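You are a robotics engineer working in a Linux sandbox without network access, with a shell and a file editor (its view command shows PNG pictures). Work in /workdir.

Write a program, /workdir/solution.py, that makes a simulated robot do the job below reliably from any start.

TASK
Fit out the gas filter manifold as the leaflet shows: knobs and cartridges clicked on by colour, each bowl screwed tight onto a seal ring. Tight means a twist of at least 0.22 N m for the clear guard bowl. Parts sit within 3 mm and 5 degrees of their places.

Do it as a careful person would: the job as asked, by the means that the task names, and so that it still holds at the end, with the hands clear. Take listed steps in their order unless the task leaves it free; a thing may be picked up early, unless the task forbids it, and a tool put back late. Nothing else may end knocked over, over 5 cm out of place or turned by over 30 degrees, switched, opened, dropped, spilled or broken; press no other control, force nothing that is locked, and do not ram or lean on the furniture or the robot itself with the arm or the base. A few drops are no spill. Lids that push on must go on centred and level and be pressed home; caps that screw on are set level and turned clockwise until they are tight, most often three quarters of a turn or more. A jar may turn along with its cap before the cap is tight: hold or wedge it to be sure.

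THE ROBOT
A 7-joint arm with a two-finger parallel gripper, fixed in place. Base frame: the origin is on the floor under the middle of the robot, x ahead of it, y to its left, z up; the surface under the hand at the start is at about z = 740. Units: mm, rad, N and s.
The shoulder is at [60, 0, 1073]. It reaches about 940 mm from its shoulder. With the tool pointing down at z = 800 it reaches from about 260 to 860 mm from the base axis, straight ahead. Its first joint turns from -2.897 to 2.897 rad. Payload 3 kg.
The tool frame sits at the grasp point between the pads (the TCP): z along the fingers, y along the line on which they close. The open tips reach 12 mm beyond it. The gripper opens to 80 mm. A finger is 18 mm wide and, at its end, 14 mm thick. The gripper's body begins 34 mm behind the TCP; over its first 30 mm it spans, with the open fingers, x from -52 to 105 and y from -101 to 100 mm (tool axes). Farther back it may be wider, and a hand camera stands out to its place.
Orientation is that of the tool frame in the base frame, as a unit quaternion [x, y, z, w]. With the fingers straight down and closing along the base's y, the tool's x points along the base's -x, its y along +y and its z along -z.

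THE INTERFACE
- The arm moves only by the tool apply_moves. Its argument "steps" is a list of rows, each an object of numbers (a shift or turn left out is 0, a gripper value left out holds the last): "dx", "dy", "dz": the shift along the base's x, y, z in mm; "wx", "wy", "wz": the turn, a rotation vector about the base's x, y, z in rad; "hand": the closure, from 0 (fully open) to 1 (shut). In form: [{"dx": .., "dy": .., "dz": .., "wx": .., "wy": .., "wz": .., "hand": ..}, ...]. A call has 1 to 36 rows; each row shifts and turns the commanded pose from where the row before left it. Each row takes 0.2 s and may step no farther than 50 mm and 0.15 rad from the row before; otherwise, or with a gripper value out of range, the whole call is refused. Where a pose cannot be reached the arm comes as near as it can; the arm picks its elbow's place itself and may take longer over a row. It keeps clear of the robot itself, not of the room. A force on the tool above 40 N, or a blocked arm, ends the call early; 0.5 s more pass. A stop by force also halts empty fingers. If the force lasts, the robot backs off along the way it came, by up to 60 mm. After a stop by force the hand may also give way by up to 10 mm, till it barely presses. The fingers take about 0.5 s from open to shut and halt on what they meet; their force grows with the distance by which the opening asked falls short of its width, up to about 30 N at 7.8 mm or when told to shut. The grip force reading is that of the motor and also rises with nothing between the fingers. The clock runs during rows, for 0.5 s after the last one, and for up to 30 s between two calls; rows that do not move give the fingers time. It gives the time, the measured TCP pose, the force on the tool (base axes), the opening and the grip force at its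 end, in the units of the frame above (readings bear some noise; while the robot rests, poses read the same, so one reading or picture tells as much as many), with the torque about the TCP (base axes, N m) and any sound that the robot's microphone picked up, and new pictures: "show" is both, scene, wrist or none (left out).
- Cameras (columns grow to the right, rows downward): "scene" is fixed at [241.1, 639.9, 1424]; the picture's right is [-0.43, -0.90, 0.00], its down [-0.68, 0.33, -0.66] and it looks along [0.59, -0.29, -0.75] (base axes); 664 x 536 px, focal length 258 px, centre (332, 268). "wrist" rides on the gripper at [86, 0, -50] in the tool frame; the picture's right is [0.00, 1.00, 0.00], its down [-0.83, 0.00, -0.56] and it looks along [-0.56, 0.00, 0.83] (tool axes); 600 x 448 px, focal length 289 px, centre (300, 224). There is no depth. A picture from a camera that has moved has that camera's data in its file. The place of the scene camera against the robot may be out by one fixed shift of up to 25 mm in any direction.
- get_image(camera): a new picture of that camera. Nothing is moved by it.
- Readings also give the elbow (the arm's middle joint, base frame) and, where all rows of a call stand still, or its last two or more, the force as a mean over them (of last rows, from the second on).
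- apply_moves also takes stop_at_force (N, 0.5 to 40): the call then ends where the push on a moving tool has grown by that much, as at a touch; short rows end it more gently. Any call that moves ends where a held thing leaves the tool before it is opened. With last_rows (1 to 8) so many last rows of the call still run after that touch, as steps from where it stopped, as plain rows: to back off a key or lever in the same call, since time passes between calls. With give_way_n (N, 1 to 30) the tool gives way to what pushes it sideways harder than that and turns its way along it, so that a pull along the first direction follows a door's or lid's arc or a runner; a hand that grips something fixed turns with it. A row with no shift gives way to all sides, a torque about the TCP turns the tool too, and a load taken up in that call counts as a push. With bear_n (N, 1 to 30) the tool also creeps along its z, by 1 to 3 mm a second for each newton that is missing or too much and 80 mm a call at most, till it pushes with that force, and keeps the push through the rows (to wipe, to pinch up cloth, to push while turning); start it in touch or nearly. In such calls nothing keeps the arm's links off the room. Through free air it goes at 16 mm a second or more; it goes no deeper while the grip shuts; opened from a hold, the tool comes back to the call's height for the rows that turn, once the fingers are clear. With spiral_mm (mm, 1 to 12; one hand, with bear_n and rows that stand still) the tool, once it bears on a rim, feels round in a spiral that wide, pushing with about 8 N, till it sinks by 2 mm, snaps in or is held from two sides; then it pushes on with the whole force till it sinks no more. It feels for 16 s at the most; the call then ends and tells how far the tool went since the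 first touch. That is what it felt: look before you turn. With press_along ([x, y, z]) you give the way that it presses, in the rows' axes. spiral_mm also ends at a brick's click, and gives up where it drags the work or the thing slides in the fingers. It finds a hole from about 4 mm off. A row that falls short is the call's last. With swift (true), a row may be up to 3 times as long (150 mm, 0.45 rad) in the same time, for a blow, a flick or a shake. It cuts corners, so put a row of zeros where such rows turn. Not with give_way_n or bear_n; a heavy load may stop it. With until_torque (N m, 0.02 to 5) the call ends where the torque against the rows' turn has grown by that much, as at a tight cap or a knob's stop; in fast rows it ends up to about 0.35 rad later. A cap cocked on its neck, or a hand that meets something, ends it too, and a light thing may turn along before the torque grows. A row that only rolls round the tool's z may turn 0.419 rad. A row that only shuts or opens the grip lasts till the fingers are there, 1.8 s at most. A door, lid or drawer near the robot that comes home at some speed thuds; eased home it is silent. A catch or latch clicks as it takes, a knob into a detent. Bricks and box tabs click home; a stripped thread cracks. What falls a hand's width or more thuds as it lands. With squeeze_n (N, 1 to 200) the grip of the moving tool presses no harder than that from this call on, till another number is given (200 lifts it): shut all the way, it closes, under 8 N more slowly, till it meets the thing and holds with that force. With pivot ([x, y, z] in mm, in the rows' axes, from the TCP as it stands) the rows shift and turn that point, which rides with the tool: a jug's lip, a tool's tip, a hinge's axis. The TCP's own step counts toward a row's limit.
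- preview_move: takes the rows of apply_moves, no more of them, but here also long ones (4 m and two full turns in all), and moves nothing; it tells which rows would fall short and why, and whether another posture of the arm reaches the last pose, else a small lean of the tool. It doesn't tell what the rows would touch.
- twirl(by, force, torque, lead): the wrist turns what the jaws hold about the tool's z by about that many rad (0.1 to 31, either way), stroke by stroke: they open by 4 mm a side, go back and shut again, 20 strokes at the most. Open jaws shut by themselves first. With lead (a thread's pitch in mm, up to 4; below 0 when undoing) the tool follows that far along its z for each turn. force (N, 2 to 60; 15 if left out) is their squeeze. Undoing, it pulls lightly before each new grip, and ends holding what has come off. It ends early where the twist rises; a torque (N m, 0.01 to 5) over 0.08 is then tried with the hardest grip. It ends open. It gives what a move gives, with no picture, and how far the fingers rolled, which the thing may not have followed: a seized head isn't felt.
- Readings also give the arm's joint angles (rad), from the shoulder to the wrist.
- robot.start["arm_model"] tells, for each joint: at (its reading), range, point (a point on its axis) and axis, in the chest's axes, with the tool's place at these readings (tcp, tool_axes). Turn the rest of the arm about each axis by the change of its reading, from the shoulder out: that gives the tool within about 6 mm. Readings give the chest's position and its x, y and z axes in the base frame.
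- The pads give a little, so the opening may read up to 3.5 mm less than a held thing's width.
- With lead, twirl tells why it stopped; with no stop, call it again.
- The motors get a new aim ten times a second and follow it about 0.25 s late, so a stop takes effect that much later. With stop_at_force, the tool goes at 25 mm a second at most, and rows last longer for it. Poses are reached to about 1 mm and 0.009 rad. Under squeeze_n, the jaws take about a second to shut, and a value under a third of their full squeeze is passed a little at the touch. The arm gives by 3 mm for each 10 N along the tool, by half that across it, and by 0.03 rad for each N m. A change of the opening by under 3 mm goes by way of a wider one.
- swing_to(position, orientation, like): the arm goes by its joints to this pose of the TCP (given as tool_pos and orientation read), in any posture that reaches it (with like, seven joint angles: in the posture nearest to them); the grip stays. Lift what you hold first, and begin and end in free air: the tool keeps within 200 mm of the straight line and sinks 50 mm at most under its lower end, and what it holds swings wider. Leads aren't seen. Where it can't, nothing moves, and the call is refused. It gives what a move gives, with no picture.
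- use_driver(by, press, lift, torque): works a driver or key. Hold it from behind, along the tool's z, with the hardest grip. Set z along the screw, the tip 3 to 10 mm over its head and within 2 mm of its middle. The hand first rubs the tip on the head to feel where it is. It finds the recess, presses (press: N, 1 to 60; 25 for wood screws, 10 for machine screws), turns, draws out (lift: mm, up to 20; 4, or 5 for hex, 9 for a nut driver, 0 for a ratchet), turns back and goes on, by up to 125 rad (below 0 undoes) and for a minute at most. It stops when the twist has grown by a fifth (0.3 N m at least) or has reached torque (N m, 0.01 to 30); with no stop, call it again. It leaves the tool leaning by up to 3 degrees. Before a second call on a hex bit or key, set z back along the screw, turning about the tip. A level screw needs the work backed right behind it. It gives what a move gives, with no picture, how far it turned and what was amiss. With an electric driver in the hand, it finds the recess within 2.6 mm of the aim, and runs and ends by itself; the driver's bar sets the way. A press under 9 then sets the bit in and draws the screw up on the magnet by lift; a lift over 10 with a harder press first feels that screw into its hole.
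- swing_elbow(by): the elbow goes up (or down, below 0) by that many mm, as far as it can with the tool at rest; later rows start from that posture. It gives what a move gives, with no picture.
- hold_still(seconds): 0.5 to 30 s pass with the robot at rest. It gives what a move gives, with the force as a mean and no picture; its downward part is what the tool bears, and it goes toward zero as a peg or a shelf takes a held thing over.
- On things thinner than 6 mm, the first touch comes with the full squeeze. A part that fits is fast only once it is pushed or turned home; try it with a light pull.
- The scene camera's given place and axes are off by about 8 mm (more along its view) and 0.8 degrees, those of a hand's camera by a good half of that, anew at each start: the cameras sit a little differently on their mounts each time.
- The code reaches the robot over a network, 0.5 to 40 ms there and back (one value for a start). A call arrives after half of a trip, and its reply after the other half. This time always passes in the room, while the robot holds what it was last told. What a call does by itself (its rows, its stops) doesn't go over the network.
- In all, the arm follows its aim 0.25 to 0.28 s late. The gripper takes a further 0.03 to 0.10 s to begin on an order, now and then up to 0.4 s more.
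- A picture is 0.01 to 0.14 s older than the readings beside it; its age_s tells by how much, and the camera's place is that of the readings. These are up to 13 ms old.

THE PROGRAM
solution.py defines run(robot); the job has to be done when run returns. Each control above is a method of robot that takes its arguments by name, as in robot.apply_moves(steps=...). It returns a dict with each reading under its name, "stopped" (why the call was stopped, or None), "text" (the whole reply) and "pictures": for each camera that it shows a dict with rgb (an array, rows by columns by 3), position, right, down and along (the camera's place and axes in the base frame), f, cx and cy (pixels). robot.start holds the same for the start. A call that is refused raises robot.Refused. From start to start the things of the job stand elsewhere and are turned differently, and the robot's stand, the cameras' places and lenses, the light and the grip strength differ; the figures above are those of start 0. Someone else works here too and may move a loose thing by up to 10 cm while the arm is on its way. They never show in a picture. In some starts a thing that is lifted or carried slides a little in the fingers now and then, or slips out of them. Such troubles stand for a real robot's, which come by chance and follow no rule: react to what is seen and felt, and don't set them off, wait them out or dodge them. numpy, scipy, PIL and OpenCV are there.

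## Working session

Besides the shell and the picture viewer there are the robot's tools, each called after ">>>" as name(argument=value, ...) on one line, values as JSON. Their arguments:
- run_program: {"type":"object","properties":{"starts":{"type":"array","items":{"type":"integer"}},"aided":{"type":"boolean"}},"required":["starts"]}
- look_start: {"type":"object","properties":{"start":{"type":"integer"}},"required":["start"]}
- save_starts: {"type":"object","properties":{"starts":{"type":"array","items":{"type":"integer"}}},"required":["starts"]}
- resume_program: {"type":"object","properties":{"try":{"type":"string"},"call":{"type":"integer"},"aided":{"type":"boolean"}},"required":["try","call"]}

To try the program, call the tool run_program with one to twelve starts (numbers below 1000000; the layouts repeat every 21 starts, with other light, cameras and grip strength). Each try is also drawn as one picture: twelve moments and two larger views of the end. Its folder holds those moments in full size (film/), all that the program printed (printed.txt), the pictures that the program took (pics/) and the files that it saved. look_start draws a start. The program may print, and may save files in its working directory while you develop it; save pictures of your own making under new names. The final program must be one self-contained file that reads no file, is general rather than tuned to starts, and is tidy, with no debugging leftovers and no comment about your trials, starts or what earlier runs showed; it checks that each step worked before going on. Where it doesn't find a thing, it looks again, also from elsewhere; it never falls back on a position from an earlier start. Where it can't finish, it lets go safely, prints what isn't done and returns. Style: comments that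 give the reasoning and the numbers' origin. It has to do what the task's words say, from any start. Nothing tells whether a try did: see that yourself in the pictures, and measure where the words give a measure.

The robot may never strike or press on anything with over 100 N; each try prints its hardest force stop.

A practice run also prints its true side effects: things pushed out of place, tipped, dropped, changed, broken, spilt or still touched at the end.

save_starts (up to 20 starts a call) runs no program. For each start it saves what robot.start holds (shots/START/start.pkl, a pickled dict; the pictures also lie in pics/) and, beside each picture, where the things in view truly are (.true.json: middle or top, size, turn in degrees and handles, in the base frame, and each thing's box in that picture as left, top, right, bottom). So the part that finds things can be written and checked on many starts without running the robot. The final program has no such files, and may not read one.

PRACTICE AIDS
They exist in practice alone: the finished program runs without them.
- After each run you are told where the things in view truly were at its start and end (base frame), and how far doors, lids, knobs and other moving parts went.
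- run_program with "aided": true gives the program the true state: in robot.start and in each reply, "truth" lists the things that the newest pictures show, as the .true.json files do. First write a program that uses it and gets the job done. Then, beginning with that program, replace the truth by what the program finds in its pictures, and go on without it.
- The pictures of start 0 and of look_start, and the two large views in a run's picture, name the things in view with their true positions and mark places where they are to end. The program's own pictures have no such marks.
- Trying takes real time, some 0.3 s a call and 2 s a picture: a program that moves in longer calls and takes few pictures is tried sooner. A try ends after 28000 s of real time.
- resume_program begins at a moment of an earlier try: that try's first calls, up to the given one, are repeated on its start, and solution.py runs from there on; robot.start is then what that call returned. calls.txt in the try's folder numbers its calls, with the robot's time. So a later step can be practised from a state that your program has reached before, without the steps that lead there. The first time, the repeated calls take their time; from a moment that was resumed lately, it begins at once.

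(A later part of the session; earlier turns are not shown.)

```bash
cd /workdir && cat src/1_base.py src/2_arm.py
```

```text
"""Fits out the gas filter manifold in the leaflet's order: knobs, seal rings, cartridges, bowls.

The hand camera calibrates itself on the manifold and finds each part by its outline. A part that
stands goes straight to its seat; one that lies is first stood up on the table. Each step is checked
by sight, force or sound, and a part that is not where it should be is looked for again.

Units are mm, rad and N. A pose is a position p with a rotation matrix R, in the base frame.
"""

import cv2
import numpy as np
from scipy import ndimage
from scipy.linalg import block_diag
from scipy.spatial.transform import Rotation

UP = np.array([0.0, 0.0, 1.0])
DOWN = np.diag([-1.0, 1.0, -1.0])  # fingers down, hand camera on the robot's side
TABLE = 740.0                      # the table top, as the task gives it


class Trouble(Exception):
    """A step did not work; the caller looks again or gives the step up."""


def norm(v):
    return np.linalg.norm(v, axis=-1)


def unit(v):
    v = np.asarray(v, float)
    return v / np.maximum(norm(v), 1e-9)[..., None]


def turn(rotvec):
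    return Rotation.from_rotvec(rotvec).as_matrix()


def rotvec(matrix):
    return Rotation.from_matrix(matrix).as_rotvec()


def yawed(angle):
    return turn(np.multiply.outer(angle, UP))


def angle_between(a, b):
    return np.arctan2(norm(np.cross(a, b)), np.sum(a * b, -1))


def swing(a, b):
    """Rotation vector of the shortest turn from direction a to direction b."""
    return unit(np.cross(a, b)) * angle_between(a, b)[..., None]


def frame_along(axes):
    """Frames with these z axes and a level y axis."""
    y = yawed(np.arctan2(axes[..., 1], axes[..., 0]))[..., 1]
    return np.stack([np.cross(y, axes), y, axes], -1)


def ramp(x, low, high):
    return np.clip((x - low) / (high - low), 0, 1)


def grid(*axes):
    return np.stack(np.meshgrid(*axes, indexing="ij"), -1).reshape(-1, len(axes))


def span(low, high, step):
    """Even steps from low to high, both included, none longer than step."""
    return np.linspace(low, high, int(np.ceil((high - low) / step)) + 1)


# ---------------------------------------------------------------------------
# The arm
# ---------------------------------------------------------------------------

class Kinematics:
    """The arm's own model, for judging many tool poses without moving."""

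    def __init__(self, start):
        model = start["arm_model"]
        origin, axes = np.array(start["chest position"]), np.array(start["chest axes"])
        self.zero = np.array(model["at"])
        self.low, self.high = np.array(model["range"]).T
        self.points = origin + np.array(model["point"]) @ axes
        self.axes = unit(np.array(model["axis"]) @ axes)
        self.tcp = origin + np.array(model["tcp"]) @ axes
        self.tool = (np.array(model["tool_axes"]) @ axes).T
        self.shoulder = self.points[0]

    def forward(self, q):
        """Joint points, joint axes, TCP and tool axes for rows of joint angles."""
        R, t = np.tile(np.eye(3), (len(q), 1, 1)), np.zeros((len(q), 3))
        points, axes = [], []
        for point, axis, angle in zip(self.points, self.axes, (q - self.zero).T):
            points.append(R @ point + t)
            axes.append(R @ axis)
            R = R @ turn(np.outer(angle, axis))
            t = points[-1] - R @ point
        return np.stack(points, 1), np.stack(axes, 1), R @ self.tcp + t, R @ self.tool

    def polar(self, p, R, last_joint=None):
        """A pose as (bearing, radius, height, lean x, lean y, roll) about the shoulder.

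        Paths that are straight in these keep the arm's shape and never wind the last joint past
        its ends; the roll is unwrapped about that joint's angle, or else the middle of its range.
        """
        offset = p - self.shoulder
        bearing = np.arctan2(offset[..., 1], offset[..., 0])
        local = yawed(-bearing) @ R
        lean = swing(-UP, local[..., 2])
        level = turn(-lean) @ local
        middle = -(self.low[6] + self.high[6]) / 2 if last_joint is None else -last_joint
        roll = np.arctan2(-level[..., 0, 1], level[..., 1, 1])
        roll = (roll - middle + np.pi) % (2 * np.pi) - np.pi + middle
        return np.stack([bearing, norm(offset[..., :2]), p[..., 2], lean[..., 0], lean[..., 1], roll], -1)

    def pose(self, polar):
        bearing, radius, height, lean_x, lean_y, roll = np.moveaxis(polar, -1, 0)
        p = np.stack([self.shoulder[0] + radius * np.cos(bearing),
                      self.shoulder[1] + radius * np.sin(bearing), height], -1)
        lean = turn(np.stack([lean_x, lean_y, 0 * roll], -1))
        return p, yawed(bearing) @ lean @ yawed(roll) @ DOWN

    def solve(self, p, R):
        """Elbow-up joint angles for rows of poses, and the strain of each (inf: out of reach)."""
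        polar = self.polar(p, R)
        q = np.tile([0, 0.4, 0, 2.0, 0, 0.8, 0], (len(p), 1))
        q[:, 0], q[:, 6] = polar[:, 0], -polar[:, 5]
        for _ in range(30):
            points, axes, tcp, tool = self.forward(q)
            # 300 mm weigh as much as one radian, about the length of a link.
            miss = np.c_[(p - tcp) / 300, rotvec(R @ tool.transpose(0, 2, 1))]
            J = np.concatenate([np.cross(axes, tcp[:, None] - points) / 300, axes], 2)
            inverse = J @ np.linalg.inv(J.transpose(0, 2, 1) @ J + 1e-3 * np.eye(6))
            relax = -q * [0, 0, 0.3, 0, 0.1, 0, 0]  # spare freedom keeps the arm in one plane
            rest = miss - np.einsum("nji,nj->ni", J, relax)
            step = relax + np.einsum("nji,ni->nj", inverse, rest)
            q = q + step / np.maximum(1, np.abs(step).max(1) / 0.35)[:, None]
            q[:, 3] = np.maximum(q[:, 3], 0.6)  # the elbow is straight at 0.47
            q = np.clip(q, self.low + 0.12, self.high - 0.12)
        room = np.minimum(q - self.low, self.high - q).min(1)
        # With joint 6 near zero the hand lines up with the forearm, and joint 5 may flip.
        strain = (ramp(q[:, 5], 0.4, -0.1) + ramp(q[:, 3], 1.0, 0.6)
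                  + ramp(np.abs(q[:, 4]), 0.9, 1.7) + ramp(room, 0.45, 0.12))
        reached = (norm(miss) < 0.006) & (q[:, 5] > -0.15) & (np.abs(q[:, 4]) < 1.8)
        return q, np.where(reached, strain, np.inf)


class Arm:
    """Sends moves, and keeps track of the commanded and the measured pose."""

    def __init__(self, robot):
        self.robot = robot
        self.model = Kinematics(robot.start)
        self.note(robot.start)
        self.take_aim()

    def note(self, reply):
        self.reply = reply
        self.p = np.array(reply["tool_pos"], float)
        self.R = Rotation.from_quat(reply["orientation"]).as_matrix()
        self.width = reply["gripper_width"]
        self.force = np.array(reply.get("mean force", reply["contact_force"]), float)
        self.heard = str(reply.get("heard", ""))
        return reply

    @property
    def tips(self):
        """Height of the fingers' lowest point."""
        return min((self.p + grid(*zip(*box)) @ self.R.T)[:, 2].min() for box in finger_boxes(self.width))

    @property
    def polar(self):
        """The commanded pose, with the roll wound as it really is: a twirl may leave it at its very end."""
        return self.model.polar(self.aim_p, self.aim_R, self.reply["joint angles"][6])

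    def take_aim(self):
        """After a stop the robot commands the pose that it measures."""
        self.aim_p, self.aim_R = self.p.copy(), self.R.copy()

    def rows(self, poses):
        p, R, rows = self.aim_p, self.aim_R, []
        for next_p, next_R in poses:
            values = np.r_[next_p - p, rotvec(next_R @ R.T)]
            rows.append(dict(zip(("dx", "dy", "dz", "wx", "wy", "wz"), map(float, values))))
            p, R = next_p, next_R
        return rows

    def follow(self, poses, **options):
        """Runs through the poses, a row each. Returns why it stopped early, or None."""
        heard = ""
        for first in range(0, len(poses), 36):
            piece = poses[first:first + 36]
            self.note(self.robot.apply_moves(steps=self.rows(piece), **options))
            self.heard = heard = heard + self.heard
            if self.reply["stopped"]:
                self.take_aim()
                return self.reply["stopped"]
            self.aim_p, self.aim_R = piece[-1]
        return None

    def line(self, p, R=None, step=30.0, rest=0, **options):
        """Straight to a pose in rows of at most step mm, then so many rows at rest."""
        R = self.aim_R if R is None else R
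        shift, twist = p - self.aim_p, rotvec(R @ self.aim_R.T)
        count = int(max(1, np.ceil(norm(shift) / step), np.ceil(norm(twist) / min(0.12, step / 100))))
        poses = [(self.aim_p + shift * s, turn(twist * s) @ self.aim_R) for s in np.arange(1, count + 1) / count]
        return self.follow(poses + poses[-1:] * rest, **options)

    def shift(self, by, **options):
        return self.line(self.aim_p + by, **options)

    def align(self, R):
        if norm(rotvec(R @ self.aim_R.T)) > 0.01:
            self.line(self.aim_p, R)

    def settle(self, target, within, point=np.zeros(3)):
        """Joint friction leaves the tool up to 3 mm off: aims beside a target till a point of the tool is on it.

        The 0.01 rad that it leaves in the axes stay; turning by so little only shakes the joints.
        """
        for _ in range(6):
            miss = target - self.p - self.R @ point
            if norm(miss * [1, 1, 0.4]) < within or self.shift(0.8 * miss, step=3, rest=1, stop_at_force=8):
                return

    def jaws(self, opening):
        self.note(self.robot.apply_moves(steps=[{"hand": float(np.clip(1 - opening / 80, 0, 1))}]))
        if self.reply["stopped"]:
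            self.take_aim()

    def twirl(self, by, **options):
        """Turns what the jaws hold along a thread. Returns how far, and why it stopped."""
        self.note(self.robot.twirl(by=float(by), **options))
        self.take_aim()
        return abs(self.reply.get("fingers rolled", 0)), self.reply["stopped"] or ""

    def sweep(self, path, step=40.0):
        """Straight up to a path in polar form and along it. Returns False, unmoved, if it is out of reach."""
        p, R = self.model.pose(path)
        cost = np.maximum(norm(np.diff(p, axis=0)) / step, norm(rotvec(R[1:] @ R[:-1].transpose(0, 2, 1))) / 0.13)
        done = np.r_[0, np.cumsum(cost + 1e-6)]
        rows = np.stack([np.interp(span(0, done[-1], 1), done, column) for column in path.T], 1)
        poses = list(zip(*self.model.pose(rows)))
        stride = int(np.ceil(len(poses) / 35))
        if "would fall short" in self.robot.preview_move(steps=self.rows(poses[:-1:stride] + poses[-1:])):
            return False
        stopped = (norm(poses[0][0] - self.aim_p) > 2 and self.line(*poses[0], step)) or self.follow(poses[1:])
        if stopped:
            raise Trouble(f"the arm was stopped on its way ({stopped})")
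        # The robot's own choice of elbow drifts sideways over many moves, till poses fall out of reach.
        if abs(self.reply["joint angles"][2] - self.model.solve(self.p[None], self.R[None])[0][0, 2]) > 0.4:
            self.shift(40 * UP)
            self.swing_to(self.aim_p, self.aim_R)
            self.line(*poses[-1])
        return True

    def unwind(self):
        """Out of an awkward posture into an easy one. A swing may sink 50 mm, so it starts well over the leaflet."""
        self.line(np.r_[self.aim_p[:2], TABLE + 380])
        self.take_aim()
        self.swing_to(*self.model.pose(np.array([self.polar[0], 450, TABLE + 380, 0, 0, 0])))

    def swing_to(self, p, R):
        """By the joints into the elbow-up posture; only for free air."""
        q, _ = self.model.solve(p[None], R[None])
        try:
            self.note(self.robot.swing_to(position=p.tolist(), like=q[0].tolist(),
                                          orientation=Rotation.from_matrix(R).as_quat().tolist()))
        except self.robot.Refused as refusal:
            raise Trouble(f"the arm cannot get there ({refusal})")
        self.take_aim()
```

```bash
cd /workdir && cat src/4_shapes.py src/6_scene.py
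```

```text
# ---------------------------------------------------------------------------
# The things, as measured in close pictures and with the fingers
# ---------------------------------------------------------------------------

STATIONS = {"green": -88.0, "orange": 0.0, "blue": 88.0}  # along the manifold's y
STEM_ROW, PORT_ROW = -36.0, 25.0                          # along its x, away from the robot
DECK = 26.0                                               # the height of its body

# For each kind of part, in the leaflet's order: its row, the height of its underside when it is
# home, and how far above that it first has to pass over its stem, boss or nipple.
SEATS = {"knob": (STEM_ROW, DECK + 6, 10), "ring": (PORT_ROW, DECK, 12),
         "cartridge": (PORT_ROW, DECK + 12, 10), "bowl": (PORT_ROW, DECK + 4, 8)}
SHORT = 6.0  # how far above home a part rests before it is clicked on or screwed down


class Shape:
    """The edges by which a thing shows in a picture, and the solids that it fills.

    Its frame stands in the middle of its underside. Each edge point lies on a level circle,
    at an angle that may depend on where the eye is: so one list gives the outline of a
    drum from any side. A straight edge is a row of circles without radius.
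    """

    def __init__(self, kind, colour=None):
        self.kind, self.colour = kind, colour
        self.marks, self.drums, self.slabs = [], [], []

    def mark(self, shade, centre, radius, angle, spread=0, follows=0, upright=0, axial=0, face=0, sign=1, erect=0):
        """Edge points at angle + spread * (angle to the silhouette) + follows * (angle to the eye).

        upright: the edge runs along the axis. axial: it bounds the shade at its top (1) or bottom (-1).
        face: it shows only from above (1) or below (-1). erect: only while the thing stands (1) or lies (-1).
        sign: the shade is inside the circle (1), outside it (-1), or on it with no edge there (0).
        """
        columns = (*centre, radius, angle, spread, follows, upright, axial, face, sign, erect, SHADES.index(shade))
        self.marks = np.array([*self.marks, *np.stack(np.broadcast_arrays(*np.atleast_1d(*columns)), 1)])

    def circle(self, shade, height, radius, count, at=(0, 0), **options):
        self.mark(shade, (*at, height), radius, np.arange(count) * 2 * np.pi / count, **options)

    def band(self, shade, low, high, radius, count, free=(), at=(0, 0), **options):
        """The outline of a drum; free lists its ends (-1, 1) that no other drum covers."""
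        along = (np.arange(count) + 0.5) / count * 2 - 1
        for end, height in ((-1, low), (1, high)):
            centre = (*at, height)
            self.mark(shade, centre, radius, 0, along, follows=1, axial=end, face=-end * (end in free), **options)
            if end in free:
                self.mark(shade, centre, radius, np.pi * (1 + along), -along, follows=1, face=end, **options)
        for height in span(low, high, max(6, (high - low) / 8))[1:-1]:
            self.mark(shade, (*at, height), radius, 0, [-1, 1], follows=1, upright=1, **options)

    def rectangle(self, shade, height, half_x, half_y):
        for side in (0, 1):
            sign, along = 1 - 2 * side, np.linspace(-0.92, 0.92, 12)
            self.mark(shade, (sign * half_x, along * half_y, height), 0, side * np.pi)
            self.mark(shade, (along[::2] * half_x, sign * half_y, height), 0, sign * np.pi / 2)
        self.slabs.append((0, half_x, half_y, height))

    def outline(self, p, R, eye):
        """For rows of poses: edge points, their outward normals square to the sight, and which show."""
        centres = self.marks[:, :3]
        radius, angle, spread, follows, upright, axial, face, sign, _, _ = self.marks[:, 3:].T
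        to_eye = np.einsum("kj,kji->ki", eye - p, R)[:, None] - centres
        distance = np.maximum(norm(to_eye[..., :2]), 1e-6)
        angle = (angle + spread * np.arccos(np.minimum(radius / distance, 1))
                 + follows * np.arctan2(to_eye[..., 1], to_eye[..., 0]))
        cos, sin, zero = np.cos(angle), np.sin(angle), np.zeros_like(angle)
        radial = np.stack([cos, sin, zero], -1)
        tangent = np.where(upright[:, None] > 0, UP, np.stack([-sin, cos, zero], -1))
        normals = unit(np.cross(tangent, to_eye - radius[:, None] * radial))
        outward = np.where(axial != 0, axial * normals[..., 2], sign * np.sum(normals * radial, -1))
        shown = (face * to_eye[..., 2] >= 0) & ((distance > 1.3 * radius) | (upright + np.abs(axial) == 0))
        back = R.transpose(0, 2, 1)
        points = p[:, None] + (centres + radius[:, None] * radial) @ back
        return points, np.sign(outward)[..., None] * normals @ back, shown & self.suits(R)

    def suits(self, R):
        """Which marks belong to each row's posture."""
        return np.outer(np.abs(R[:, 2, 2]) - 0.75, self.marks[:, -2]) >= 0

    def usual(self, R):
        """The marks that show from above: the measure against which a pose's edges are counted."""
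        return self.suits(R) & (self.marks[:, -4] >= 0)

    @property
    def shades(self):
        return self.marks[:, -1].astype(int)

    def round(self, length, radius):
        """Declares the shape a part: one drum round its axis."""
        self.length, self.radius = length, radius
        self.drums.append((0, 0, 0, length, radius))
        return self


def knob(colour):
    shape = Shape("knob", colour)
    shape.band(colour, 0, 16.5, 12, 9, free=(-1, 1))
    shape.circle("white", 17, 6, 12, face=1)
    return shape.round(17, 12.5)


def cartridge(colour):
    shape = Shape("cartridge", colour)
    shape.band(colour, 0, 16, 13, 7, free=(-1,))
    shape.band(colour, 78, 95, 13, 7, free=(1,))
    shape.band("white", 56, 73, 12.4, 5)
    for height in (8, 87):
        shape.circle(colour, height, 4, 4, sign=0)
    return shape.round(95, 13)


def ring():
    shape = Shape("ring")
    shape.band("black", 0, 4, 21.5, 12, free=(-1, 1))
    shape.circle("black", 4, 17, 20, face=1, sign=-1)
    shape.circle("black", 0, 17, 20, face=-1, sign=-1)
    return shape.round(4, 21.5)


def bowl():
    """The collar is a mirror: it shines only where it faces up."""
    shape = Shape("bowl")
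    shape.band("black", 101, 119, 21, 12, free=(-1, 1))
    shape.band("grey", 0, 14, 22.5, 6, free=(-1, 1), erect=1)
    for height, face in ((14, 1), (0, -1)):
        shape.circle("white", height, 22, 10, face=face, erect=1)
        shape.circle("white", height, 17.3, 10, face=face, sign=-1, erect=1)
    for height, end in ((14, 1), (0, -1)):
        shape.mark("white", (0, 0, height), 22.5, 0, span(-0.6, 0.6, 0.12), follows=1, axial=end, erect=-1)
    for height in span(25, 90, 16):
        shape.mark("grey", (0, 0, height), 20, 0, [-1, 1], follows=1, upright=1, erect=-1)
    return shape.round(119, 22.5)


def manifold():
    shape = Shape("manifold")
    shape.rectangle("white", DECK, 57.3, 134.9)
    shape.slabs.append((PORT_ROW, 9, 165, 22))  # the gas fittings at its ends
    for colour, y in STATIONS.items():
        shape.circle(colour, DECK + 0.3, 17.8, 24, at=(STEM_ROW, y))
        shape.band("brass", DECK + 1, DECK + 12, 16.4, 6, free=(-1, 1), at=(PORT_ROW, y))
        shape.drums += [(STEM_ROW, y, DECK, DECK + 6, 8), (STEM_ROW, y, DECK, DECK + 16, 3),
                        (PORT_ROW, y, DECK, DECK + 12, 16.4), (PORT_ROW, y, DECK, DECK + 22, 4)]
    return shape


def board(row, radius, height):
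    """A board with three studs in a row: cartridge pegs or ring pedestals."""
    shape = Shape("board")
    shape.rectangle("grey", 10, 85, 110)
    shape.drums += [(row, y, 10, height, radius) for y in (-74, 0, 74)]
    return shape


class Thing:
    """A shape at the pose where it is believed to be."""

    def __init__(self, shape, p, R, seat=None):
        self.shape, self.p, self.R = shape, p, R
        self.standing = False  # squarely on a level support
        self.seat = seat       # once fitted: its place in the manifold's frame
        self.views = []        # close pictures that bear its pose out
        self.misses = 0        # tries in a row at its seat that failed

    def __str__(self):
        return " ".join(filter(None, (self.shape.colour, self.shape.kind)))

    @property
    def axis(self):
        return self.R[:, 2]

    @property
    def middle(self):
        return self.at(0, 0, self.shape.length / 2)

    def at(self, x, y, z):
        return self.p + self.R @ [x, y, z]

    def skin(self, step):
        return self.p + drum_skin(0, self.shape.length, self.shape.radius, step) @ self.R.T

    def outline(self, view, others):
        """Its edge points and their normals, and which of them the view has in sight past the other things."""
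        points, normals, shown = (a[0] for a in self.shape.outline(self.p[None], self.R[None], view.eye))
        shown &= view.sees(points) & normals.any(1)
        for other in others:
            shown &= ~other.hides(points, view.eye)
        return points, normals, shown

    def covers(self, points, margin):
        """Which points lie in a part, or within the margin of it."""
        local = (points - self.p) @ self.R
        return ((norm(local[..., :2]) < self.shape.radius + margin)
                & (np.abs(local[..., 2] - self.shape.length / 2) < self.shape.length / 2 + margin))

    def hides(self, points, eye):
        """Which points lie behind a part, seen from the eye."""
        rays = unit(points - eye)
        nearest = rays @ (self.middle - eye)
        depths = nearest[:, None] + span(-1, 1, 0.1) * np.hypot(self.shape.length / 2, self.shape.radius)
        in_front = depths < norm(points - eye)[:, None]
        return (self.covers(eye + rays[:, None] * depths[..., None], 1.5) & in_front).any(1)


def drum_skin(low, high, radius, step):
    """Points on the side and the ends of an upright drum."""
    angle, height = grid(span(0, 2 * np.pi, step / max(radius, 1)), span(low, high, step)).T
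    ends = grid(span(-radius, radius, step), span(-radius, radius, step), [low, high])
    return np.r_[np.c_[radius * np.cos(angle), radius * np.sin(angle), height], ends[norm(ends[:, :2]) < radius]]


def lowest(shape, p, axis):
    """Height of a part's lowest point, for rows of poses."""
    rise = axis[..., 2]
    return p[..., 2] + np.minimum(rise, 0) * shape.length - shape.radius * np.sqrt(np.maximum(1 - rise ** 2, 0))


# ---------------------------------------------------------------------------
# What is where on the table
# ---------------------------------------------------------------------------

# The least likeness, from three sides or more, that tells a part from its look-alikes: an empty
# pedestal or a board's dark edge from a ring, a coloured disc from a knob. Long parts hide one another more.
PLAIN = {"knob": 0.65, "ring": 0.62, "cartridge": 0.5, "bowl": 0.5}


def distance_to(mask, plan):
    return cv2.distanceTransform(np.uint8(~mask), cv2.DIST_L2, 5) * plan.cell


class Scene:
    """The manifold, the boards and the parts, and a height map of all that the hand could hit."""

    def __init__(self, manifold_, random):
        self.manifold, self.random = manifold_, random
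        self.plan = Plan(manifold_.p, 760, 2)
        self.boards, self.parts = [], []
        self.failures = []             # hand poses that did not work out
        self.table = self.bare = None  # the cells of the table top, and those with nothing on them
        self.heaps = TABLE + 130       # heights of other things; till they are mapped, a bowl may stand anywhere
        self.into_heap = None          # how far each cell lies inside such a thing

    def others(self, part):
        return [other for other in self.parts if other is not part]

    def loose(self):
        return [part for part in self.parts if not part.seat]

    def free_seats(self, kind):
        """The places, by colour and in the manifold's frame, that still lack a part of this kind."""
        seats = {colour: (SEATS[kind][0], y, SEATS[kind][1]) for colour, y in STATIONS.items()}
        return {colour: seat for colour, seat in seats.items() if all(part.seat != seat for part in self.parts)}

    def move_fitted(self):
        """Fitted parts go along with the manifold."""
        for part in self.parts:
            if part.seat:
                part.p, part.R = self.manifold.at(*part.seat), self.manifold.R

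    def in_the_way(self, part):
        """On the manifold, or lying so near its ports that the palm will not pass the fitted cartridges."""
        spine = part.p + np.outer([0, 0.5, 1], part.shape.length * part.axis)
        x, y, _ = ((spine - self.manifold.p) @ self.manifold.R).T
        over = (np.abs(x) < 58 + part.shape.radius) & (np.abs(y) < 135 + part.shape.radius)
        return over.any() or (not part.standing and np.hypot(x[1] - PORT_ROW, max(abs(y[1]) - 88, 0)) < 150)

    def likeness(self, thing, views):
        return likeness(thing.shape, thing.p[None], thing.R[None], views, 2.5, self.others(thing))[0]

    def seems_reversed(self, part, views):
        """A knob or cartridge has much the same outline either way up; its white dot or label tells."""
        if not part.shape.colour:
            return False
        p, R = np.array([part.p, part.at(0, 0, part.shape.length)]), np.array([part.R, part.R @ DOWN])
        held, reversed_ = likeness(part.shape, p, R, views, 2.5, self.others(part))
        return reversed_ > held + 0.06

    def is_home(self, part, views):
        """Whether the pictures show a part at its seat, and not short of it."""
        others = [other for other in self.others(part) if not other.seat or norm((other.p - part.p)[:2]) > 5]
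        if part.shape.kind != "ring":
            # An empty seat has a likeness of up to 0.23; a part, if it is allowed its slight lean, of 0.53 or more.
            R = turn(grid([0, -0.04, 0.04], [0, -0.04, 0.04], [0])) @ part.R
            low, home, high = (likeness(part.shape, np.tile(part.p + z * UP, (len(R), 1)), R, views, 2, others).max()
                               for z in (-SHORT, 0, SHORT))
            return home > max(low, high, 0.42)
        # A ring's boss hides its far side. So its near side must be black, and no spot
        # over the boss's rim black from all sides, as it is where the ring has caught.
        sides = yawed(np.arange(24) * np.pi / 12)[:, 0]
        seat = part.p + 19.3 * sides + 2.5 * UP
        over = np.concatenate([part.p + radius * sides + z * UP for radius, z in grid([14, 16, 18], [13, 15])])
        near = []
        for view in views:
            hidden = np.any([other.hides(seat, view.eye) for other in others], 0)
            near += list(view.black(seat)[view.sees(seat) & ~hidden & (sides @ unit(view.eye - part.p) > 0.15)])
        caught = np.all([view.black(over) | ~view.sees(over) for view in views], 0)
        return len(near) > 8 and np.mean(near) > 0.75 and caught.sum() < 6

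    def map_table(self, views):
        """Finds the boards, the table's extent, and whatever else stands on it."""
        plan = self.plan
        bare = np.sort([view.on_plane(view.bare * view.open, plan, TABLE) for view in views], 0)
        bare = ndimage.binary_opening(bare[-1] / 2 + bare[-2] / 2 > 110, plan.disc(4))
        patches, _ = ndimage.label(bare)
        bare = patches == 1 + np.argmax(np.bincount(patches[bare] - 1))
        hull = cv2.convexHull(np.argwhere(bare)[:, ::-1].astype(np.int32))
        self.table = cv2.fillConvexPoly(np.zeros(bare.shape, np.uint8), hull, 1) > 0
        self.boards = self.find_boards(views, self.table & ~bare)
        known = self.ground() > TABLE
        # Anything wider than a part is a heap: the leaflet, a tub. A heap is taken as 85 mm
        # high at its edge (a tub's wall) and as steep as the leaflet, up to the leaflet's top.
        strange = self.table & ~bare & (distance_to(known, plan) > 6)
        heaps = distance_to(distance_to(~strange, plan) > 32, plan) < 34
        self.into_heap = distance_to(self.table & ~heaps, plan) * heaps
        self.heaps = TABLE + heaps * np.minimum(85 + 2 * self.into_heap, 275)
        self.bare = bare

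    def find_boards(self, views, covered):
        """The two wide, dark patches; the one beyond the manifold's blue end carries the rings."""
        plan = self.plan
        dark, count = sum(view.on_plane(np.float32(np.dstack([
            (view.maps[SHADES.index("black")] > FULL * 1.2) & view.open, view.open])), plan, TABLE + 10)
            for view in views).transpose(2, 0, 1)
        patch = cv2.blur(np.float32(covered & (dark > 0.5 * count)), (int(170 / plan.cell),) * 2)
        shape, boards = board(0, 0, 0), []
        while len(boards) < 2 and patch.max() > 0.4:
            cell = np.unravel_index(cv2.GaussianBlur(patch, (0, 0), 10).argmax(), patch.shape)
            patch[norm(np.indices(patch.shape).T - cell).T * plan.cell < 220] = 0
            seed = np.r_[plan.points(np.array(cell)), TABLE]
            near = sorted(views, key=lambda view: norm(view.eye - seed))[:5]
            R = np.tile(yawed(span(-1.5, 1.5, 0.06)) @ self.manifold.R, (12, 1, 1))
            p = seed + self.random.normal(size=(len(R), 3)) * [8, 8, 0]
            _, p, R = climb(lambda p, R, reach: likeness(shape, p, R, near, 2 * reach),
                            p, R, np.zeros(3), [8, 8, 0, 0, 0, 0.05], self.random)
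            with_rings = (p - self.manifold.p) @ self.manifold.R[:, 1] > 0
            boards.append(Thing(board(-38, 20, 18) if with_rings else board(42, 3, 19), p, R))
            fit(boards[-1], near, leeway([5, 5, 0], [0, 0, 0.03]))
        return boards

    def taken(self, point):
        return any(part.covers(point, 5) for part in self.parts)

    def fallen_on_seats(self, shape, views):
        """Yields parts that have dropped onto their own seats, where they blend in with what is under them."""
        for colour, seat in self.free_seats(shape.kind).items():
            for rise in (0,) if shape.kind == "ring" else (0, SHORT) if shape.colour == colour else ():
                part = Thing(shape, self.manifold.at(*seat) + rise * UP, self.manifold.R, None if rise else seat)
                part.standing, near = True, nearest_views(part.p, views)[:4]
                if len(near) > 2 and not self.taken(part.middle) and self.is_home(part, near):
                    yield part

    def find_parts(self, shape, count, views):
        """Adds up to so many parts of a shape, the plainest first."""
        for part in list(self.fallen_on_seats(shape, views))[:count]:
            self.parts.append(part)
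            count -= 1
        plan = Plan(self.manifold.p, 700, 5)
        cells = self.plan.cells(plan.points(np.indices((plan.size,) * 2).transpose(1, 2, 0)))
        floor = np.where(self.table & (self.into_heap < 25), self.ground(), np.inf)[cells]
        size = {"ring": 39, "bowl": 30}.get(shape.kind, 20)
        heights = TABLE + np.arange(2, 140 if shape.length > 50 else 70, plan.cell)
        found = []
        for seed in seeds(views, shape.colour or "black", plan, heights, size, floor, hollow=shape.kind == "ring"):
            plain = [part for value, part in found if value > 0.7]
            if len(plain) >= count or len(found) > count + 7:
                break
            if not self.taken(seed) and not any(part.covers(seed, 5) for part in plain):
                found.append(search_part(shape, seed, views, self.random))
        for value, part in sorted(found, key=lambda pair: -pair[0]):
            if count and value > 0.55 and not self.taken(part.middle):
                self.refine(part, views)
                seeing = nearest_views(part.middle, views)
                if len(seeing) > 2 and self.likeness(part, seeing) > PLAIN[shape.kind]:
                    self.parts.append(part)
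                    count -= 1

    def refine(self, part, views):
        """Fits a loose part to the pictures that show it. One that stands takes the height of its support."""
        shape, others = part.shape, self.others(part)
        views = [view for view in views if view.sees(part.middle)] or views
        if part.standing:
            foot = part.p + (shape.radius - 3) * yawed(span(0, 6, 0.3))[:, 0]
            support = np.sort(self.ground()[self.plan.cells(foot)])[-6]  # the highest level under a quarter of its rim
            if abs(part.p[2] - support) > 4:
                fit(part, views, leeway(3, 0), others)
            if abs(part.p[2] - support) <= 4:
                part.p[2] = support
            else:  # on the manifold it may hang on a stem, a nipple or a thread; elsewhere it leans on something
                part.standing = self.in_the_way(part)
        if part.standing:
            fit(part, views, leeway([3, 3, 0], 0), others)
        else:
            fit(part, views, leeway(3, min(0.2, 6 / shape.length)), others, UP * shape.length / 2)
            part.p[2] += max(TABLE - 1.5 - lowest(shape, part.p, part.axis), 0)  # a bowl's cap is 1.5 thinner

    def ground(self):
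        return self.relief([self.manifold, *self.boards])

    def relief(self, things):
        """Height map of the things."""
        heights = np.full((self.plan.size,) * 2, TABLE, np.float32)
        for thing in things:
            for x, half_x, half_y, top in thing.shape.slabs:
                points = grid(x + span(-half_x, half_x, 1.3), span(-half_y, half_y, 1.3), [top])
                points = thing.p + points @ thing.R.T
                np.maximum.at(heights, self.plan.cells(points), points[:, 2])
            for x, y, low, high, radius in thing.shape.drums:
                points = thing.p + ([x, y, 0] + drum_skin(low, high, radius, 1.3)) @ thing.R.T
                np.maximum.at(heights, self.plan.cells(points), points[:, 2])
        return heights
```

```bash
cd /workdir && cat src/5_find.py; cat x_drop.py; cat t_cover.py t_161b.py; cat lib.py; cat nt.sh
```

```text
# ---------------------------------------------------------------------------
# Finding things in pictures: seeds, then a coarse search, then a fit to the edges
# ---------------------------------------------------------------------------

def likeness(shape, p, R, views, reach, others=()):
    """Mean edge contrast of rows of poses: near 1 for a plain sight of the thing, 0 for none."""
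    total, seen, usual = np.zeros(len(p)), np.zeros(len(p)), shape.usual(R)
    for view in views:
        points, normals, shown = shape.outline(p, R, view.eye)
        contrast, in_sight = view.contrast(points, normals, shape.shades, reach)
        for other in others:
            in_sight = in_sight & ~other.hides(points[0], view.eye)
        # A mark that the pose turns away counts 0.4: less than one found, more than one missed.
        total += np.sum(((contrast - 0.4) * shown + 0.4 * usual) * in_sight, 1)
        seen += np.sum(usual * in_sight, 1)
    return total / np.maximum(seen, 0.5 * len(views) * usual.sum(1))  # a glimpse of a corner proves little


def seeds(views, shade, plan, heights, size, floor, hollow=False):
    """Middles of blobs (or level hoops) of that size above the floor that show the shade from all sides; best first."""
    # Black begins above the boards' grey; the colours are full at 1.5.
    low, high = (2.2, 3.2) if shade == "black" else (0.1, 1.0)
    total, count = np.zeros((2, len(heights), plan.size, plan.size), np.float32)
    for view in views:
        image = np.float32(np.dstack([ramp(view.maps[SHADES.index(shade)] / FULL, low, high) * view.open, view.open]))
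        for layer, height in enumerate(heights):
            laid = view.on_plane(image, plan, height)
            total[layer] += laid[..., 0]
            count[layer] += laid[..., 1]
    agreed = (total / np.maximum(count, min(3, len(views)))) ** 2 * (heights[:, None, None] > floor)
    if hollow:
        inward = size / 2 - norm(np.indices((13, 13)).T - 6) * plan.cell
        rim, hole = np.abs(inward) < 0.7 * plan.cell, inward > 1.5 * plan.cell
        blobs = ndimage.convolve(ndimage.gaussian_filter1d(agreed, 0.7, 0), [rim / rim.sum() - hole / hole.sum()])
    else:
        blur = size / plan.cell / 4
        borders = ("constant" if len(heights) > 1 else "nearest", "nearest", "nearest")
        blobs = ndimage.gaussian_filter(agreed, blur, mode=borders)
        blobs -= ndimage.gaussian_filter(blobs, (0, 3 * blur, 3 * blur))
    cells = np.argwhere((blobs == ndimage.maximum_filter(blobs, 5)) & (blobs > 0.02))
    cells = cells[np.argsort(-blobs[tuple(cells.T)])]
    return np.c_[plan.points(cells[:, 1:]), heights[cells[:, 0]]]


def climb(score, p, R, pivot, spread, random):
    """Improves rows of poses by breeding the best. spread: mm and rad, each about the base's axes."""
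    for size in (1, 0.8, 0.6, 0.45, 0.3, 0.2, 0):
        scores = score(p, R, max(2.0, 4.5 * size))
        best = np.argsort(-scores)[:10]
        if size == 0:
            return scores[best[0]], p[best[0]], R[best[0]]
        parents = np.repeat(best, 9)
        step = random.normal(size=(len(parents), 6)) * spread * size
        step[::9] = 0
        centres = p[parents] + R[parents] @ pivot + step[:, :3]
        R = turn(step[:, 3:]) @ R[parents]
        p = centres - R @ pivot


def nearest_views(point, views):
    return sorted((view for view in views if view.sees(point)), key=lambda view: norm(view.eye - point))[:6]


def search_part(shape, seed, views, random):
    """The best pose of a part with its coloured or black piece near a seed, and its likeness."""
    views = nearest_views(seed, views)
    anchors = {"cartridge": (8, 40, 87), "bowl": (110,)}.get(shape.kind, (shape.length / 2,))
    tilt = min(7 / shape.length, 0.2)
    level = yawed(random.uniform(0, 2 * np.pi, 300))[:, 0]
    # Standing comes first and gets a bonus: a free pose fits stray edges a little better.
    postures = [(np.tile(UP, (120, 1)), 0, 0.09), (unit(level + random.normal(size=(300, 1)) * 0.1 * UP), tilt, 0),
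                (unit(random.normal(size=(300, 3))), tilt, 0), (np.tile(-UP, (60, 1)), 0, 0)]

    def score(p, R, reach):
        return likeness(shape, p, R, views, reach) * (lowest(shape, p, R[:, :, 2]) > TABLE - 3)

    found = [(0, None)]
    for axes, tilt, bonus in postures:
        axes = axes if shape.kind != "ring" else axes[axes[:, 2] > 0.5]  # a ring has no top or bottom
        p = seed + random.normal(size=axes.shape) * shape.radius / 4 - random.choice(anchors, (len(axes), 1)) * axes
        sunk = TABLE - lowest(shape, p, axes)
        p[:, 2] += np.maximum(sunk, 0)
        resting = (sunk < 15) & (sunk > -55)  # nothing to rest on is higher than the manifold's nipples
        if len(views) > 2 and resting.sum() > 5:
            R = frame_along(axes[resting])
            value, p, R = climb(score, p[resting], R, UP * shape.length / 2, [3, 3, 3, tilt, tilt, tilt], random)
            found.append((value + bonus, Thing(shape, p, R)))
            found[-1][1].standing = bonus > 0
    return max(found, key=lambda pair: pair[0])


def leeway(shift, twist, axes=np.eye(3)):
    """How far a pose may be out along and about three axes, as the columns of a 6 x 6 matrix."""
    return np.kron(np.eye(2), axes) * np.r_[np.broadcast_to(shift, 3), np.broadcast_to(twist, 3)]


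def fit(thing, views, freedom, others=(), pivot=np.zeros(3), reaches=(6, 4, 3, 2, 2), mount=None):
    """Moves a thing within its leeway till its outline lies on the edges in the pictures.

    Given a mount, the camera's mounting error is solved for as well and written into it.
    Returns, for each view, the share of the outline that found an edge within a pixel.
    """
    start, R, shape = thing.at(*pivot), thing.R, thing.shape
    if mount is not None:
        freedom = block_diag(freedom, leeway(8, 0.015))  # the task's figures for a camera's error
    x = np.zeros(freedom.shape[1])
    for reach in reaches:
        rows, misses, weights, shares = [], [], [], []
        for view in views:
            points, normals, shown = thing.outline(view, others)
            offset, weight, scale = view.edges(points, normals, shape.shades, reach)
            row = np.c_[normals, np.cross(points - thing.at(*pivot), normals)]
            if mount is not None:
                row = np.c_[row, -normals @ view.axes, -np.cross(points - view.eye, normals) @ view.axes]
            rows.append(row @ freedom * scale[:, None])
            misses.append(offset * scale)
            weights.append(weight * shown)
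            shares.append(np.sum((weights[-1] > 0.2) & (np.abs(misses[-1]) < 1)) / max(shown.sum(), 8))
        rows, misses, weights = map(np.concatenate, (rows, misses, weights))
        step, trust = np.zeros_like(x), weights
        for _ in range(4):  # edges count as good to half a pixel; stray ones fade out
            weighted = rows.T * trust / 0.5 ** 2
            step = np.linalg.solve(weighted @ rows + np.eye(len(x)), weighted @ misses - x)
            trust = weights / (1 + ((misses - rows @ step) / (0.25 * reach)) ** 2)
        x = x + step
        change = freedom @ x
        thing.R = turn(change[3:6]) @ R
        thing.p = start + change[:3] - thing.R @ pivot
        if mount is not None:
            mount += (freedom @ step)[6:]
            for view in views:
                view.remount(mount)
    return np.array(shares)


def search_hold(grip, arm, view):
    """Updates a held part's pose in the tool frame from one picture. Returns whether it has gone askew.

    Mostly it just slides down between the pads. A picture tells that to about 2 mm; less counts as 0.
    A swing or a shift to the side has to show plainly, since glare and things behind it mimic those.
    """
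    shape, pads = grip.shape, np.array([0, 1, 0])
    down = unit(-arm.R[2] * (1 - pads))
    height = np.clip((5 * UP - grip.p) @ grip.axis, 0, shape.length)  # where the pads have it
    lever = max(height, shape.length - height, 25)
    sway = min(30, 0.7 * lever)
    # In mm: down, across, and the swing of its far end.
    moves = np.r_[grid(span(-4, 24, 0.5), [0], [0]), grid(span(-4, 20, 1.5), span(-8, 8, 2), span(-sway, sway, 1.5))]
    if shape.kind == "knob":  # it has no lever to swing by, and glare on its top would pass for a swing or a rise
        moves = grid(span(-1.5, 24, 0.5), [0], [0])
    R = turn(np.outer(moves[:, 2] / lever, pads)) @ grip.R
    p = grip.at(0, 0, height) + moves[:, :2] @ [down, np.cross(pads, down)] - height * R[:, :, 2]
    spine = p[:, None] + span(0, shape.length, 4)[:, None] * R[:, None, :, 2]
    between_pads = ((np.abs(spine[..., 0]) < 11) & (spine[..., 2] < 13)).any(1)
    score = likeness(shape, arm.p + p @ arm.R.T, arm.R @ R, [view], 1.5) * between_pads
    score -= 0.004 * norm(moves)  # of two equal fits, the nearer is the likelier
    aside = np.abs(moves[:, 1:]).max(1)
    askew = score.max() > max(0.58, score[aside < 2.1].max() + 0.12)
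    best = np.argmax(score - (aside > 0) * (not askew))
    if askew or score[best] > max(0.35, score[(aside == 0) & (norm(moves) < 1.6)].max() + 0.05):
        grip.p, grip.R = p[best], R[best]
    return askew


def search_manifold(view, random):
    """The manifold in one picture, from any of its coloured discs, with its likeness."""
    shape, plan = manifold(), Plan(view.eye, 700, 4)
    yaws, found = yawed(np.arange(0, 2 * np.pi, 0.04)), [(0, None)]
    for colour, y in STATIONS.items():
        for seed in seeds([view], colour, plan, np.array([TABLE + DECK]), 36, TABLE)[:4]:
            # The height stays free, since the camera's place is not yet known well.
            value, p, R = climb(lambda p, R, reach: likeness(shape, p, R, [view], reach),
                                seed - yaws @ [STEM_ROW, y, DECK], yaws, UP * DECK, [3, 3, 4, 0, 0, 0.02], random)
            found.append((value, Thing(shape, p, R)))
    return max(found, key=lambda pair: pair[0])




# dev stress test: lets go of a carried part now and then, to exercise the recovery
_DR = {'rng': None, 'left': 3}
_travel, _follow = Job.travel, Arm.follow
def _stress_travel(self, p, R):
    if _DR['rng'] is None: _DR['rng'] = np.random.default_rng(int(abs(np.sum(self.robot.start['pictures']['wrist']['rgb'], dtype=np.int64))))
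    _DR['arm'] = bool(self.part) and _DR['left'] > 0 and _DR['rng'].random() < (0.12 if self.part and self.part.shape.kind == 'knob' else 0.25)
    try: return _travel(self, p, R)
    finally: _DR['arm'] = False
def _stress_follow(self, poses, **options):
    if not _DR.get('arm') or len(poses) < 8 or options: return _follow(self, poses, **options)
    _DR['arm'] = False; _DR['left'] -= 1
    k = int(_DR['rng'].integers(3, min(len(poses), 36) + 1))
    rows = self.rows(poses[:k]); rows[-3]['hand'] = float(1 - (self.width + 6) / 80)
    say('INJECTED DROP row', k, 'of', len(poses))
    self.note(self.robot.apply_moves(steps=rows)); self.note(self.robot.apply_moves(steps=[{'hand': 1.0}])); self.take_aim()
    return 'injected'
Job.travel, Arm.follow = _stress_travel, _stress_follow
# dev: where on the table can a lying part be gripped?
from lib import *
from t_plan import scene
import t_plan
def fill(S,kind):
    S.parts=[]
    order=list(SEATS)
    for k in order[:order.index(kind)+1]:
        for c,y in STATIONS.items():
            if k==kind and c=='blue': continue
            seat=(SEATS[k][0],y,SEATS[k][1]); S.parts.append(Thing(MK[k](c),S.manifold.at(*seat),S.manifold.R,seat))
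def samples(S,kind,n,rnd):
    base=np.maximum(S.relief([S.manifold,*S.boards]),S.heaps); out=[]
    while len(out)<n:
        shape=MK[kind]('blue'); a=rnd.uniform(0,2*np.pi); ax=np.array([np.cos(a),np.sin(a),0])
        m=S.manifold.at(rnd.uniform(-200,230),rnd.uniform(-330,330),shape.radius)
        q=Thing(shape,m-ax*shape.length/2,frame_along(ax))
        if kind=='ring': q=Thing(shape,np.r_[m[:2],TABLE],np.eye(3)); q.standing=True
        c=S.plan.cells(q.skin(4)); h=base[c]
        if not S.table[c].all() or h.max()>TABLE+11 or h.max()-h.min()>1: continue
        q.p[2]+=h.max()-TABLE; out.append(q)
    return out
if __name__=='__main__':
    kind=sys.argv[1]; res=[]
    for k in map(int,sys.argv[2:]):
        S,K=scene(k); fill(S,kind); rnd=np.random.default_rng(k); t0=time.time(); ok=[]; ok0=[]; tm=0
        for q in samples(S,kind,40,rnd):
            P=Planner(S,K,q); grips,costs=grips_for(q.shape)
            good=np.isfinite(P.reach(grips,q.p[None],frame_along(q.axis)[None],-0.8)[0]).any(); ok0.append(good)
            if not good: t1=time.time(); good=bool(Planner(S,K,q,True).choose_grip(None)); tm=max(tm,time.time()-t1)
            ok.append(good)
            l=(q.middle-S.manifold.p)@S.manifold.R; res.append((k,l,q.axis@S.manifold.R,good,norm(q.middle[:2]-K.shoulder[:2])))
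        print(k,kind,np.mean(ok0),np.mean(ok),round(tm,1),round(time.time()-t0),flush=True)
    pickle.dump(res,open(f'/tmp/cover_{kind}.pkl','wb'))
from lib import *
S,mount=unsnap('031_start161_479'); K=Kinematics(pickle.load(open('runs/031_start161/log.pkl','rb'))[0][2])
q=[p for p in S.parts if p.shape.kind=='cartridge' and not p.seat][0]
print(q.p,q.axis,norm(q.middle[:2]-K.shoulder[:2]))
P=Planner(S,K,q,True)
im=np.dstack([np.clip((P.heights-TABLE)*0.9,0,255)]*3).astype(np.uint8); im[S.bare&(P.heights<=TABLE)]=(120,60,0)
im[S.plan.cells(q.skin(1))]=(0,255,0)
c=S.plan.cells(q.middle); im=im[c[0]-130:c[0]+130,c[1]-130:c[1]+130][::-1,::-1]
cv2.imwrite('/tmp/l.png',cv2.resize(im,None,fx=3,fy=3,interpolation=cv2.INTER_NEAREST))
grips,costs=grips_for(q.shape,True); print(len(grips))
p,R=q.p[None],frame_along(q.axis)[None]
grip_p, grip_R = np.array([grip.p for grip in grips]), np.array([grip.R.T for grip in grips])
tool_R = (R[:, None] @ FINE_SPINS) @ grip_R[:, None, None]
tool_p = p[:, None] - np.einsum("gksij,gj->gksi", tool_R, grip_p)
tried = np.argwhere((tool_R[..., 2, 2] < -np.cos(1.0)) & (np.abs(tool_R[..., 2, 1]) < 0.51))
tp,tR=tool_p[tuple(tried.T)],tool_R[tuple(tried.T)]
skin=hand_skin(opening_for(q.shape))
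sunk=np.concatenate([P.depths(skin,tp[i:i+300],tR[i:i+300],2).max(1) for i in range(0,len(tp),300)]); qq,strain=K.solve(tp,tR); hover=K.solve(tp+HOVER*UP,tR)[1]; wd=P.wrist_depth(qq)
print(len(tp),(sunk<-0.8).sum(),np.isfinite(strain).sum())
for name,order in (('by sunk',np.argsort(sunk)[:12]),('reachable',np.argsort(sunk+1e3*~np.isfinite(strain))[:12])):
  print(name)
  for i in order:
    G=grips[tried[i][0]]; print(f"slant{np.degrees(np.arctan2(-G.axis[0],-G.axis[2])):5.0f} skew{G.axis[1]:5.2f} h{-(G.p@G.axis):5.0f} side{tR[i,2,1]:5.2f} lean{np.arccos(-tR[i,2,2]):.2f} sunk{sunk[i]:6.1f} strain{strain[i]:4.1f} hover{hover[i]:4.1f} wrist{wd[i]:5.0f}",np.round(qq[i],1))
# dev: loads src into one namespace
import glob
exec(compile(''.join(open(f).read() for f in sorted(glob.glob('/workdir/src/[0-9]*.py'))),'/workdir/_all.py','exec'))
open('/workdir/_all.py','w').write(''.join(open(f).read() for f in sorted(glob.glob('/workdir/src/[0-9]*.py'))))
from data import logs,load
from sheet import sheet
import time,sys,pickle
np.set_printoptions(precision=2,suppress=True,linewidth=200)
class FakeArm:
    def __init__(s,o): s.p=np.array(o['tool_pos'],float); s.R=Rotation.from_quat(o['orientation']).as_matrix(); s.width=o['gripper_width']
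def mkview(o,mount): return View(o['pictures']['wrist'],FakeArm(o),mount)
def overlay(view,things,zoom=1,centre=None,half=None):
    im=view.rgb.copy(); im[~view.open]=im[~view.open]//2+np.uint8([60,0,60])
    x0=y0=0
    if centre is not None:
        c=view.project(centre); x0=int(np.clip(c[0]-half,0,600-2*half)); y0=int(np.clip(c[1]-half,0,448-2*half)); im=im[y0:y0+2*half,x0:x0+2*half]
    im=cv2.resize(im,None,fx=zoom,fy=zoom,interpolation=cv2.INTER_CUBIC)
    for t in things:
        P,N,S=t.shape.outline(t.p[None],t.R[None],view.eye)
        for u in view.project(P[0][S[0]]):
            u=(u-[x0,y0]+.5)*zoom-.5
            if abs(u).max()<5000: cv2.circle(im,tuple(np.int32(np.round(u*16))),int(16*(0.7 if zoom<2 else 1.3)),(255,255,0) if t.shape.kind!='manifold' else (255,0,255),-1,cv2.LINE_AA,4)
    return im[::-1,::-1]
MK={'knob':lambda c:knob(c),'cartridge':lambda c:cartridge(c),'bowl':lambda c:bowl(),'ring':lambda c:ring(),'manifold':lambda c:manifold()}
def unsnap(name):
    D=pickle.load(open(f'/workdir/v/snap_{name}.pkl','rb'))
    def th(t):
        shape=MK[t['kind']](t['colour']) if t['kind']!='board' else board(t['drums'][0][0],t['drums'][0][4],t['drums'][0][3])
        q=Thing(shape,t['p'],t['R'],t['seat']); q.standing=t['standing']; return q
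    S=Scene(th(D['manifold']),np.random.default_rng(0)); S.plan.corner=D['corner']; S.boards=[th(b) for b in D['boards']]; S.parts=[th(q) for q in D['parts']]; S.failures=D['failures']
    for k,v in D['maps'].items(): setattr(S,k,v)
    return S,D['mount']
#!/bin/bash
# nt.sh run from to : condensed notes between calls
grep -v "  like \|  flip\|manifold moved\|INSPECT.*True\|slide 0.00\|heard snap\|insert miss\|  above\|\] swing\|changed by as much" runs/$1/notes.txt | sed 's/^\[ */[/' | awk -v a=$2 -v b=$3 '{n=substr($1,2)+0; if(n>=a&&n<=b) print}' | sed -E 's/\.0([],])/\1/g; s/ +/ /g' | cut -c1-170
```

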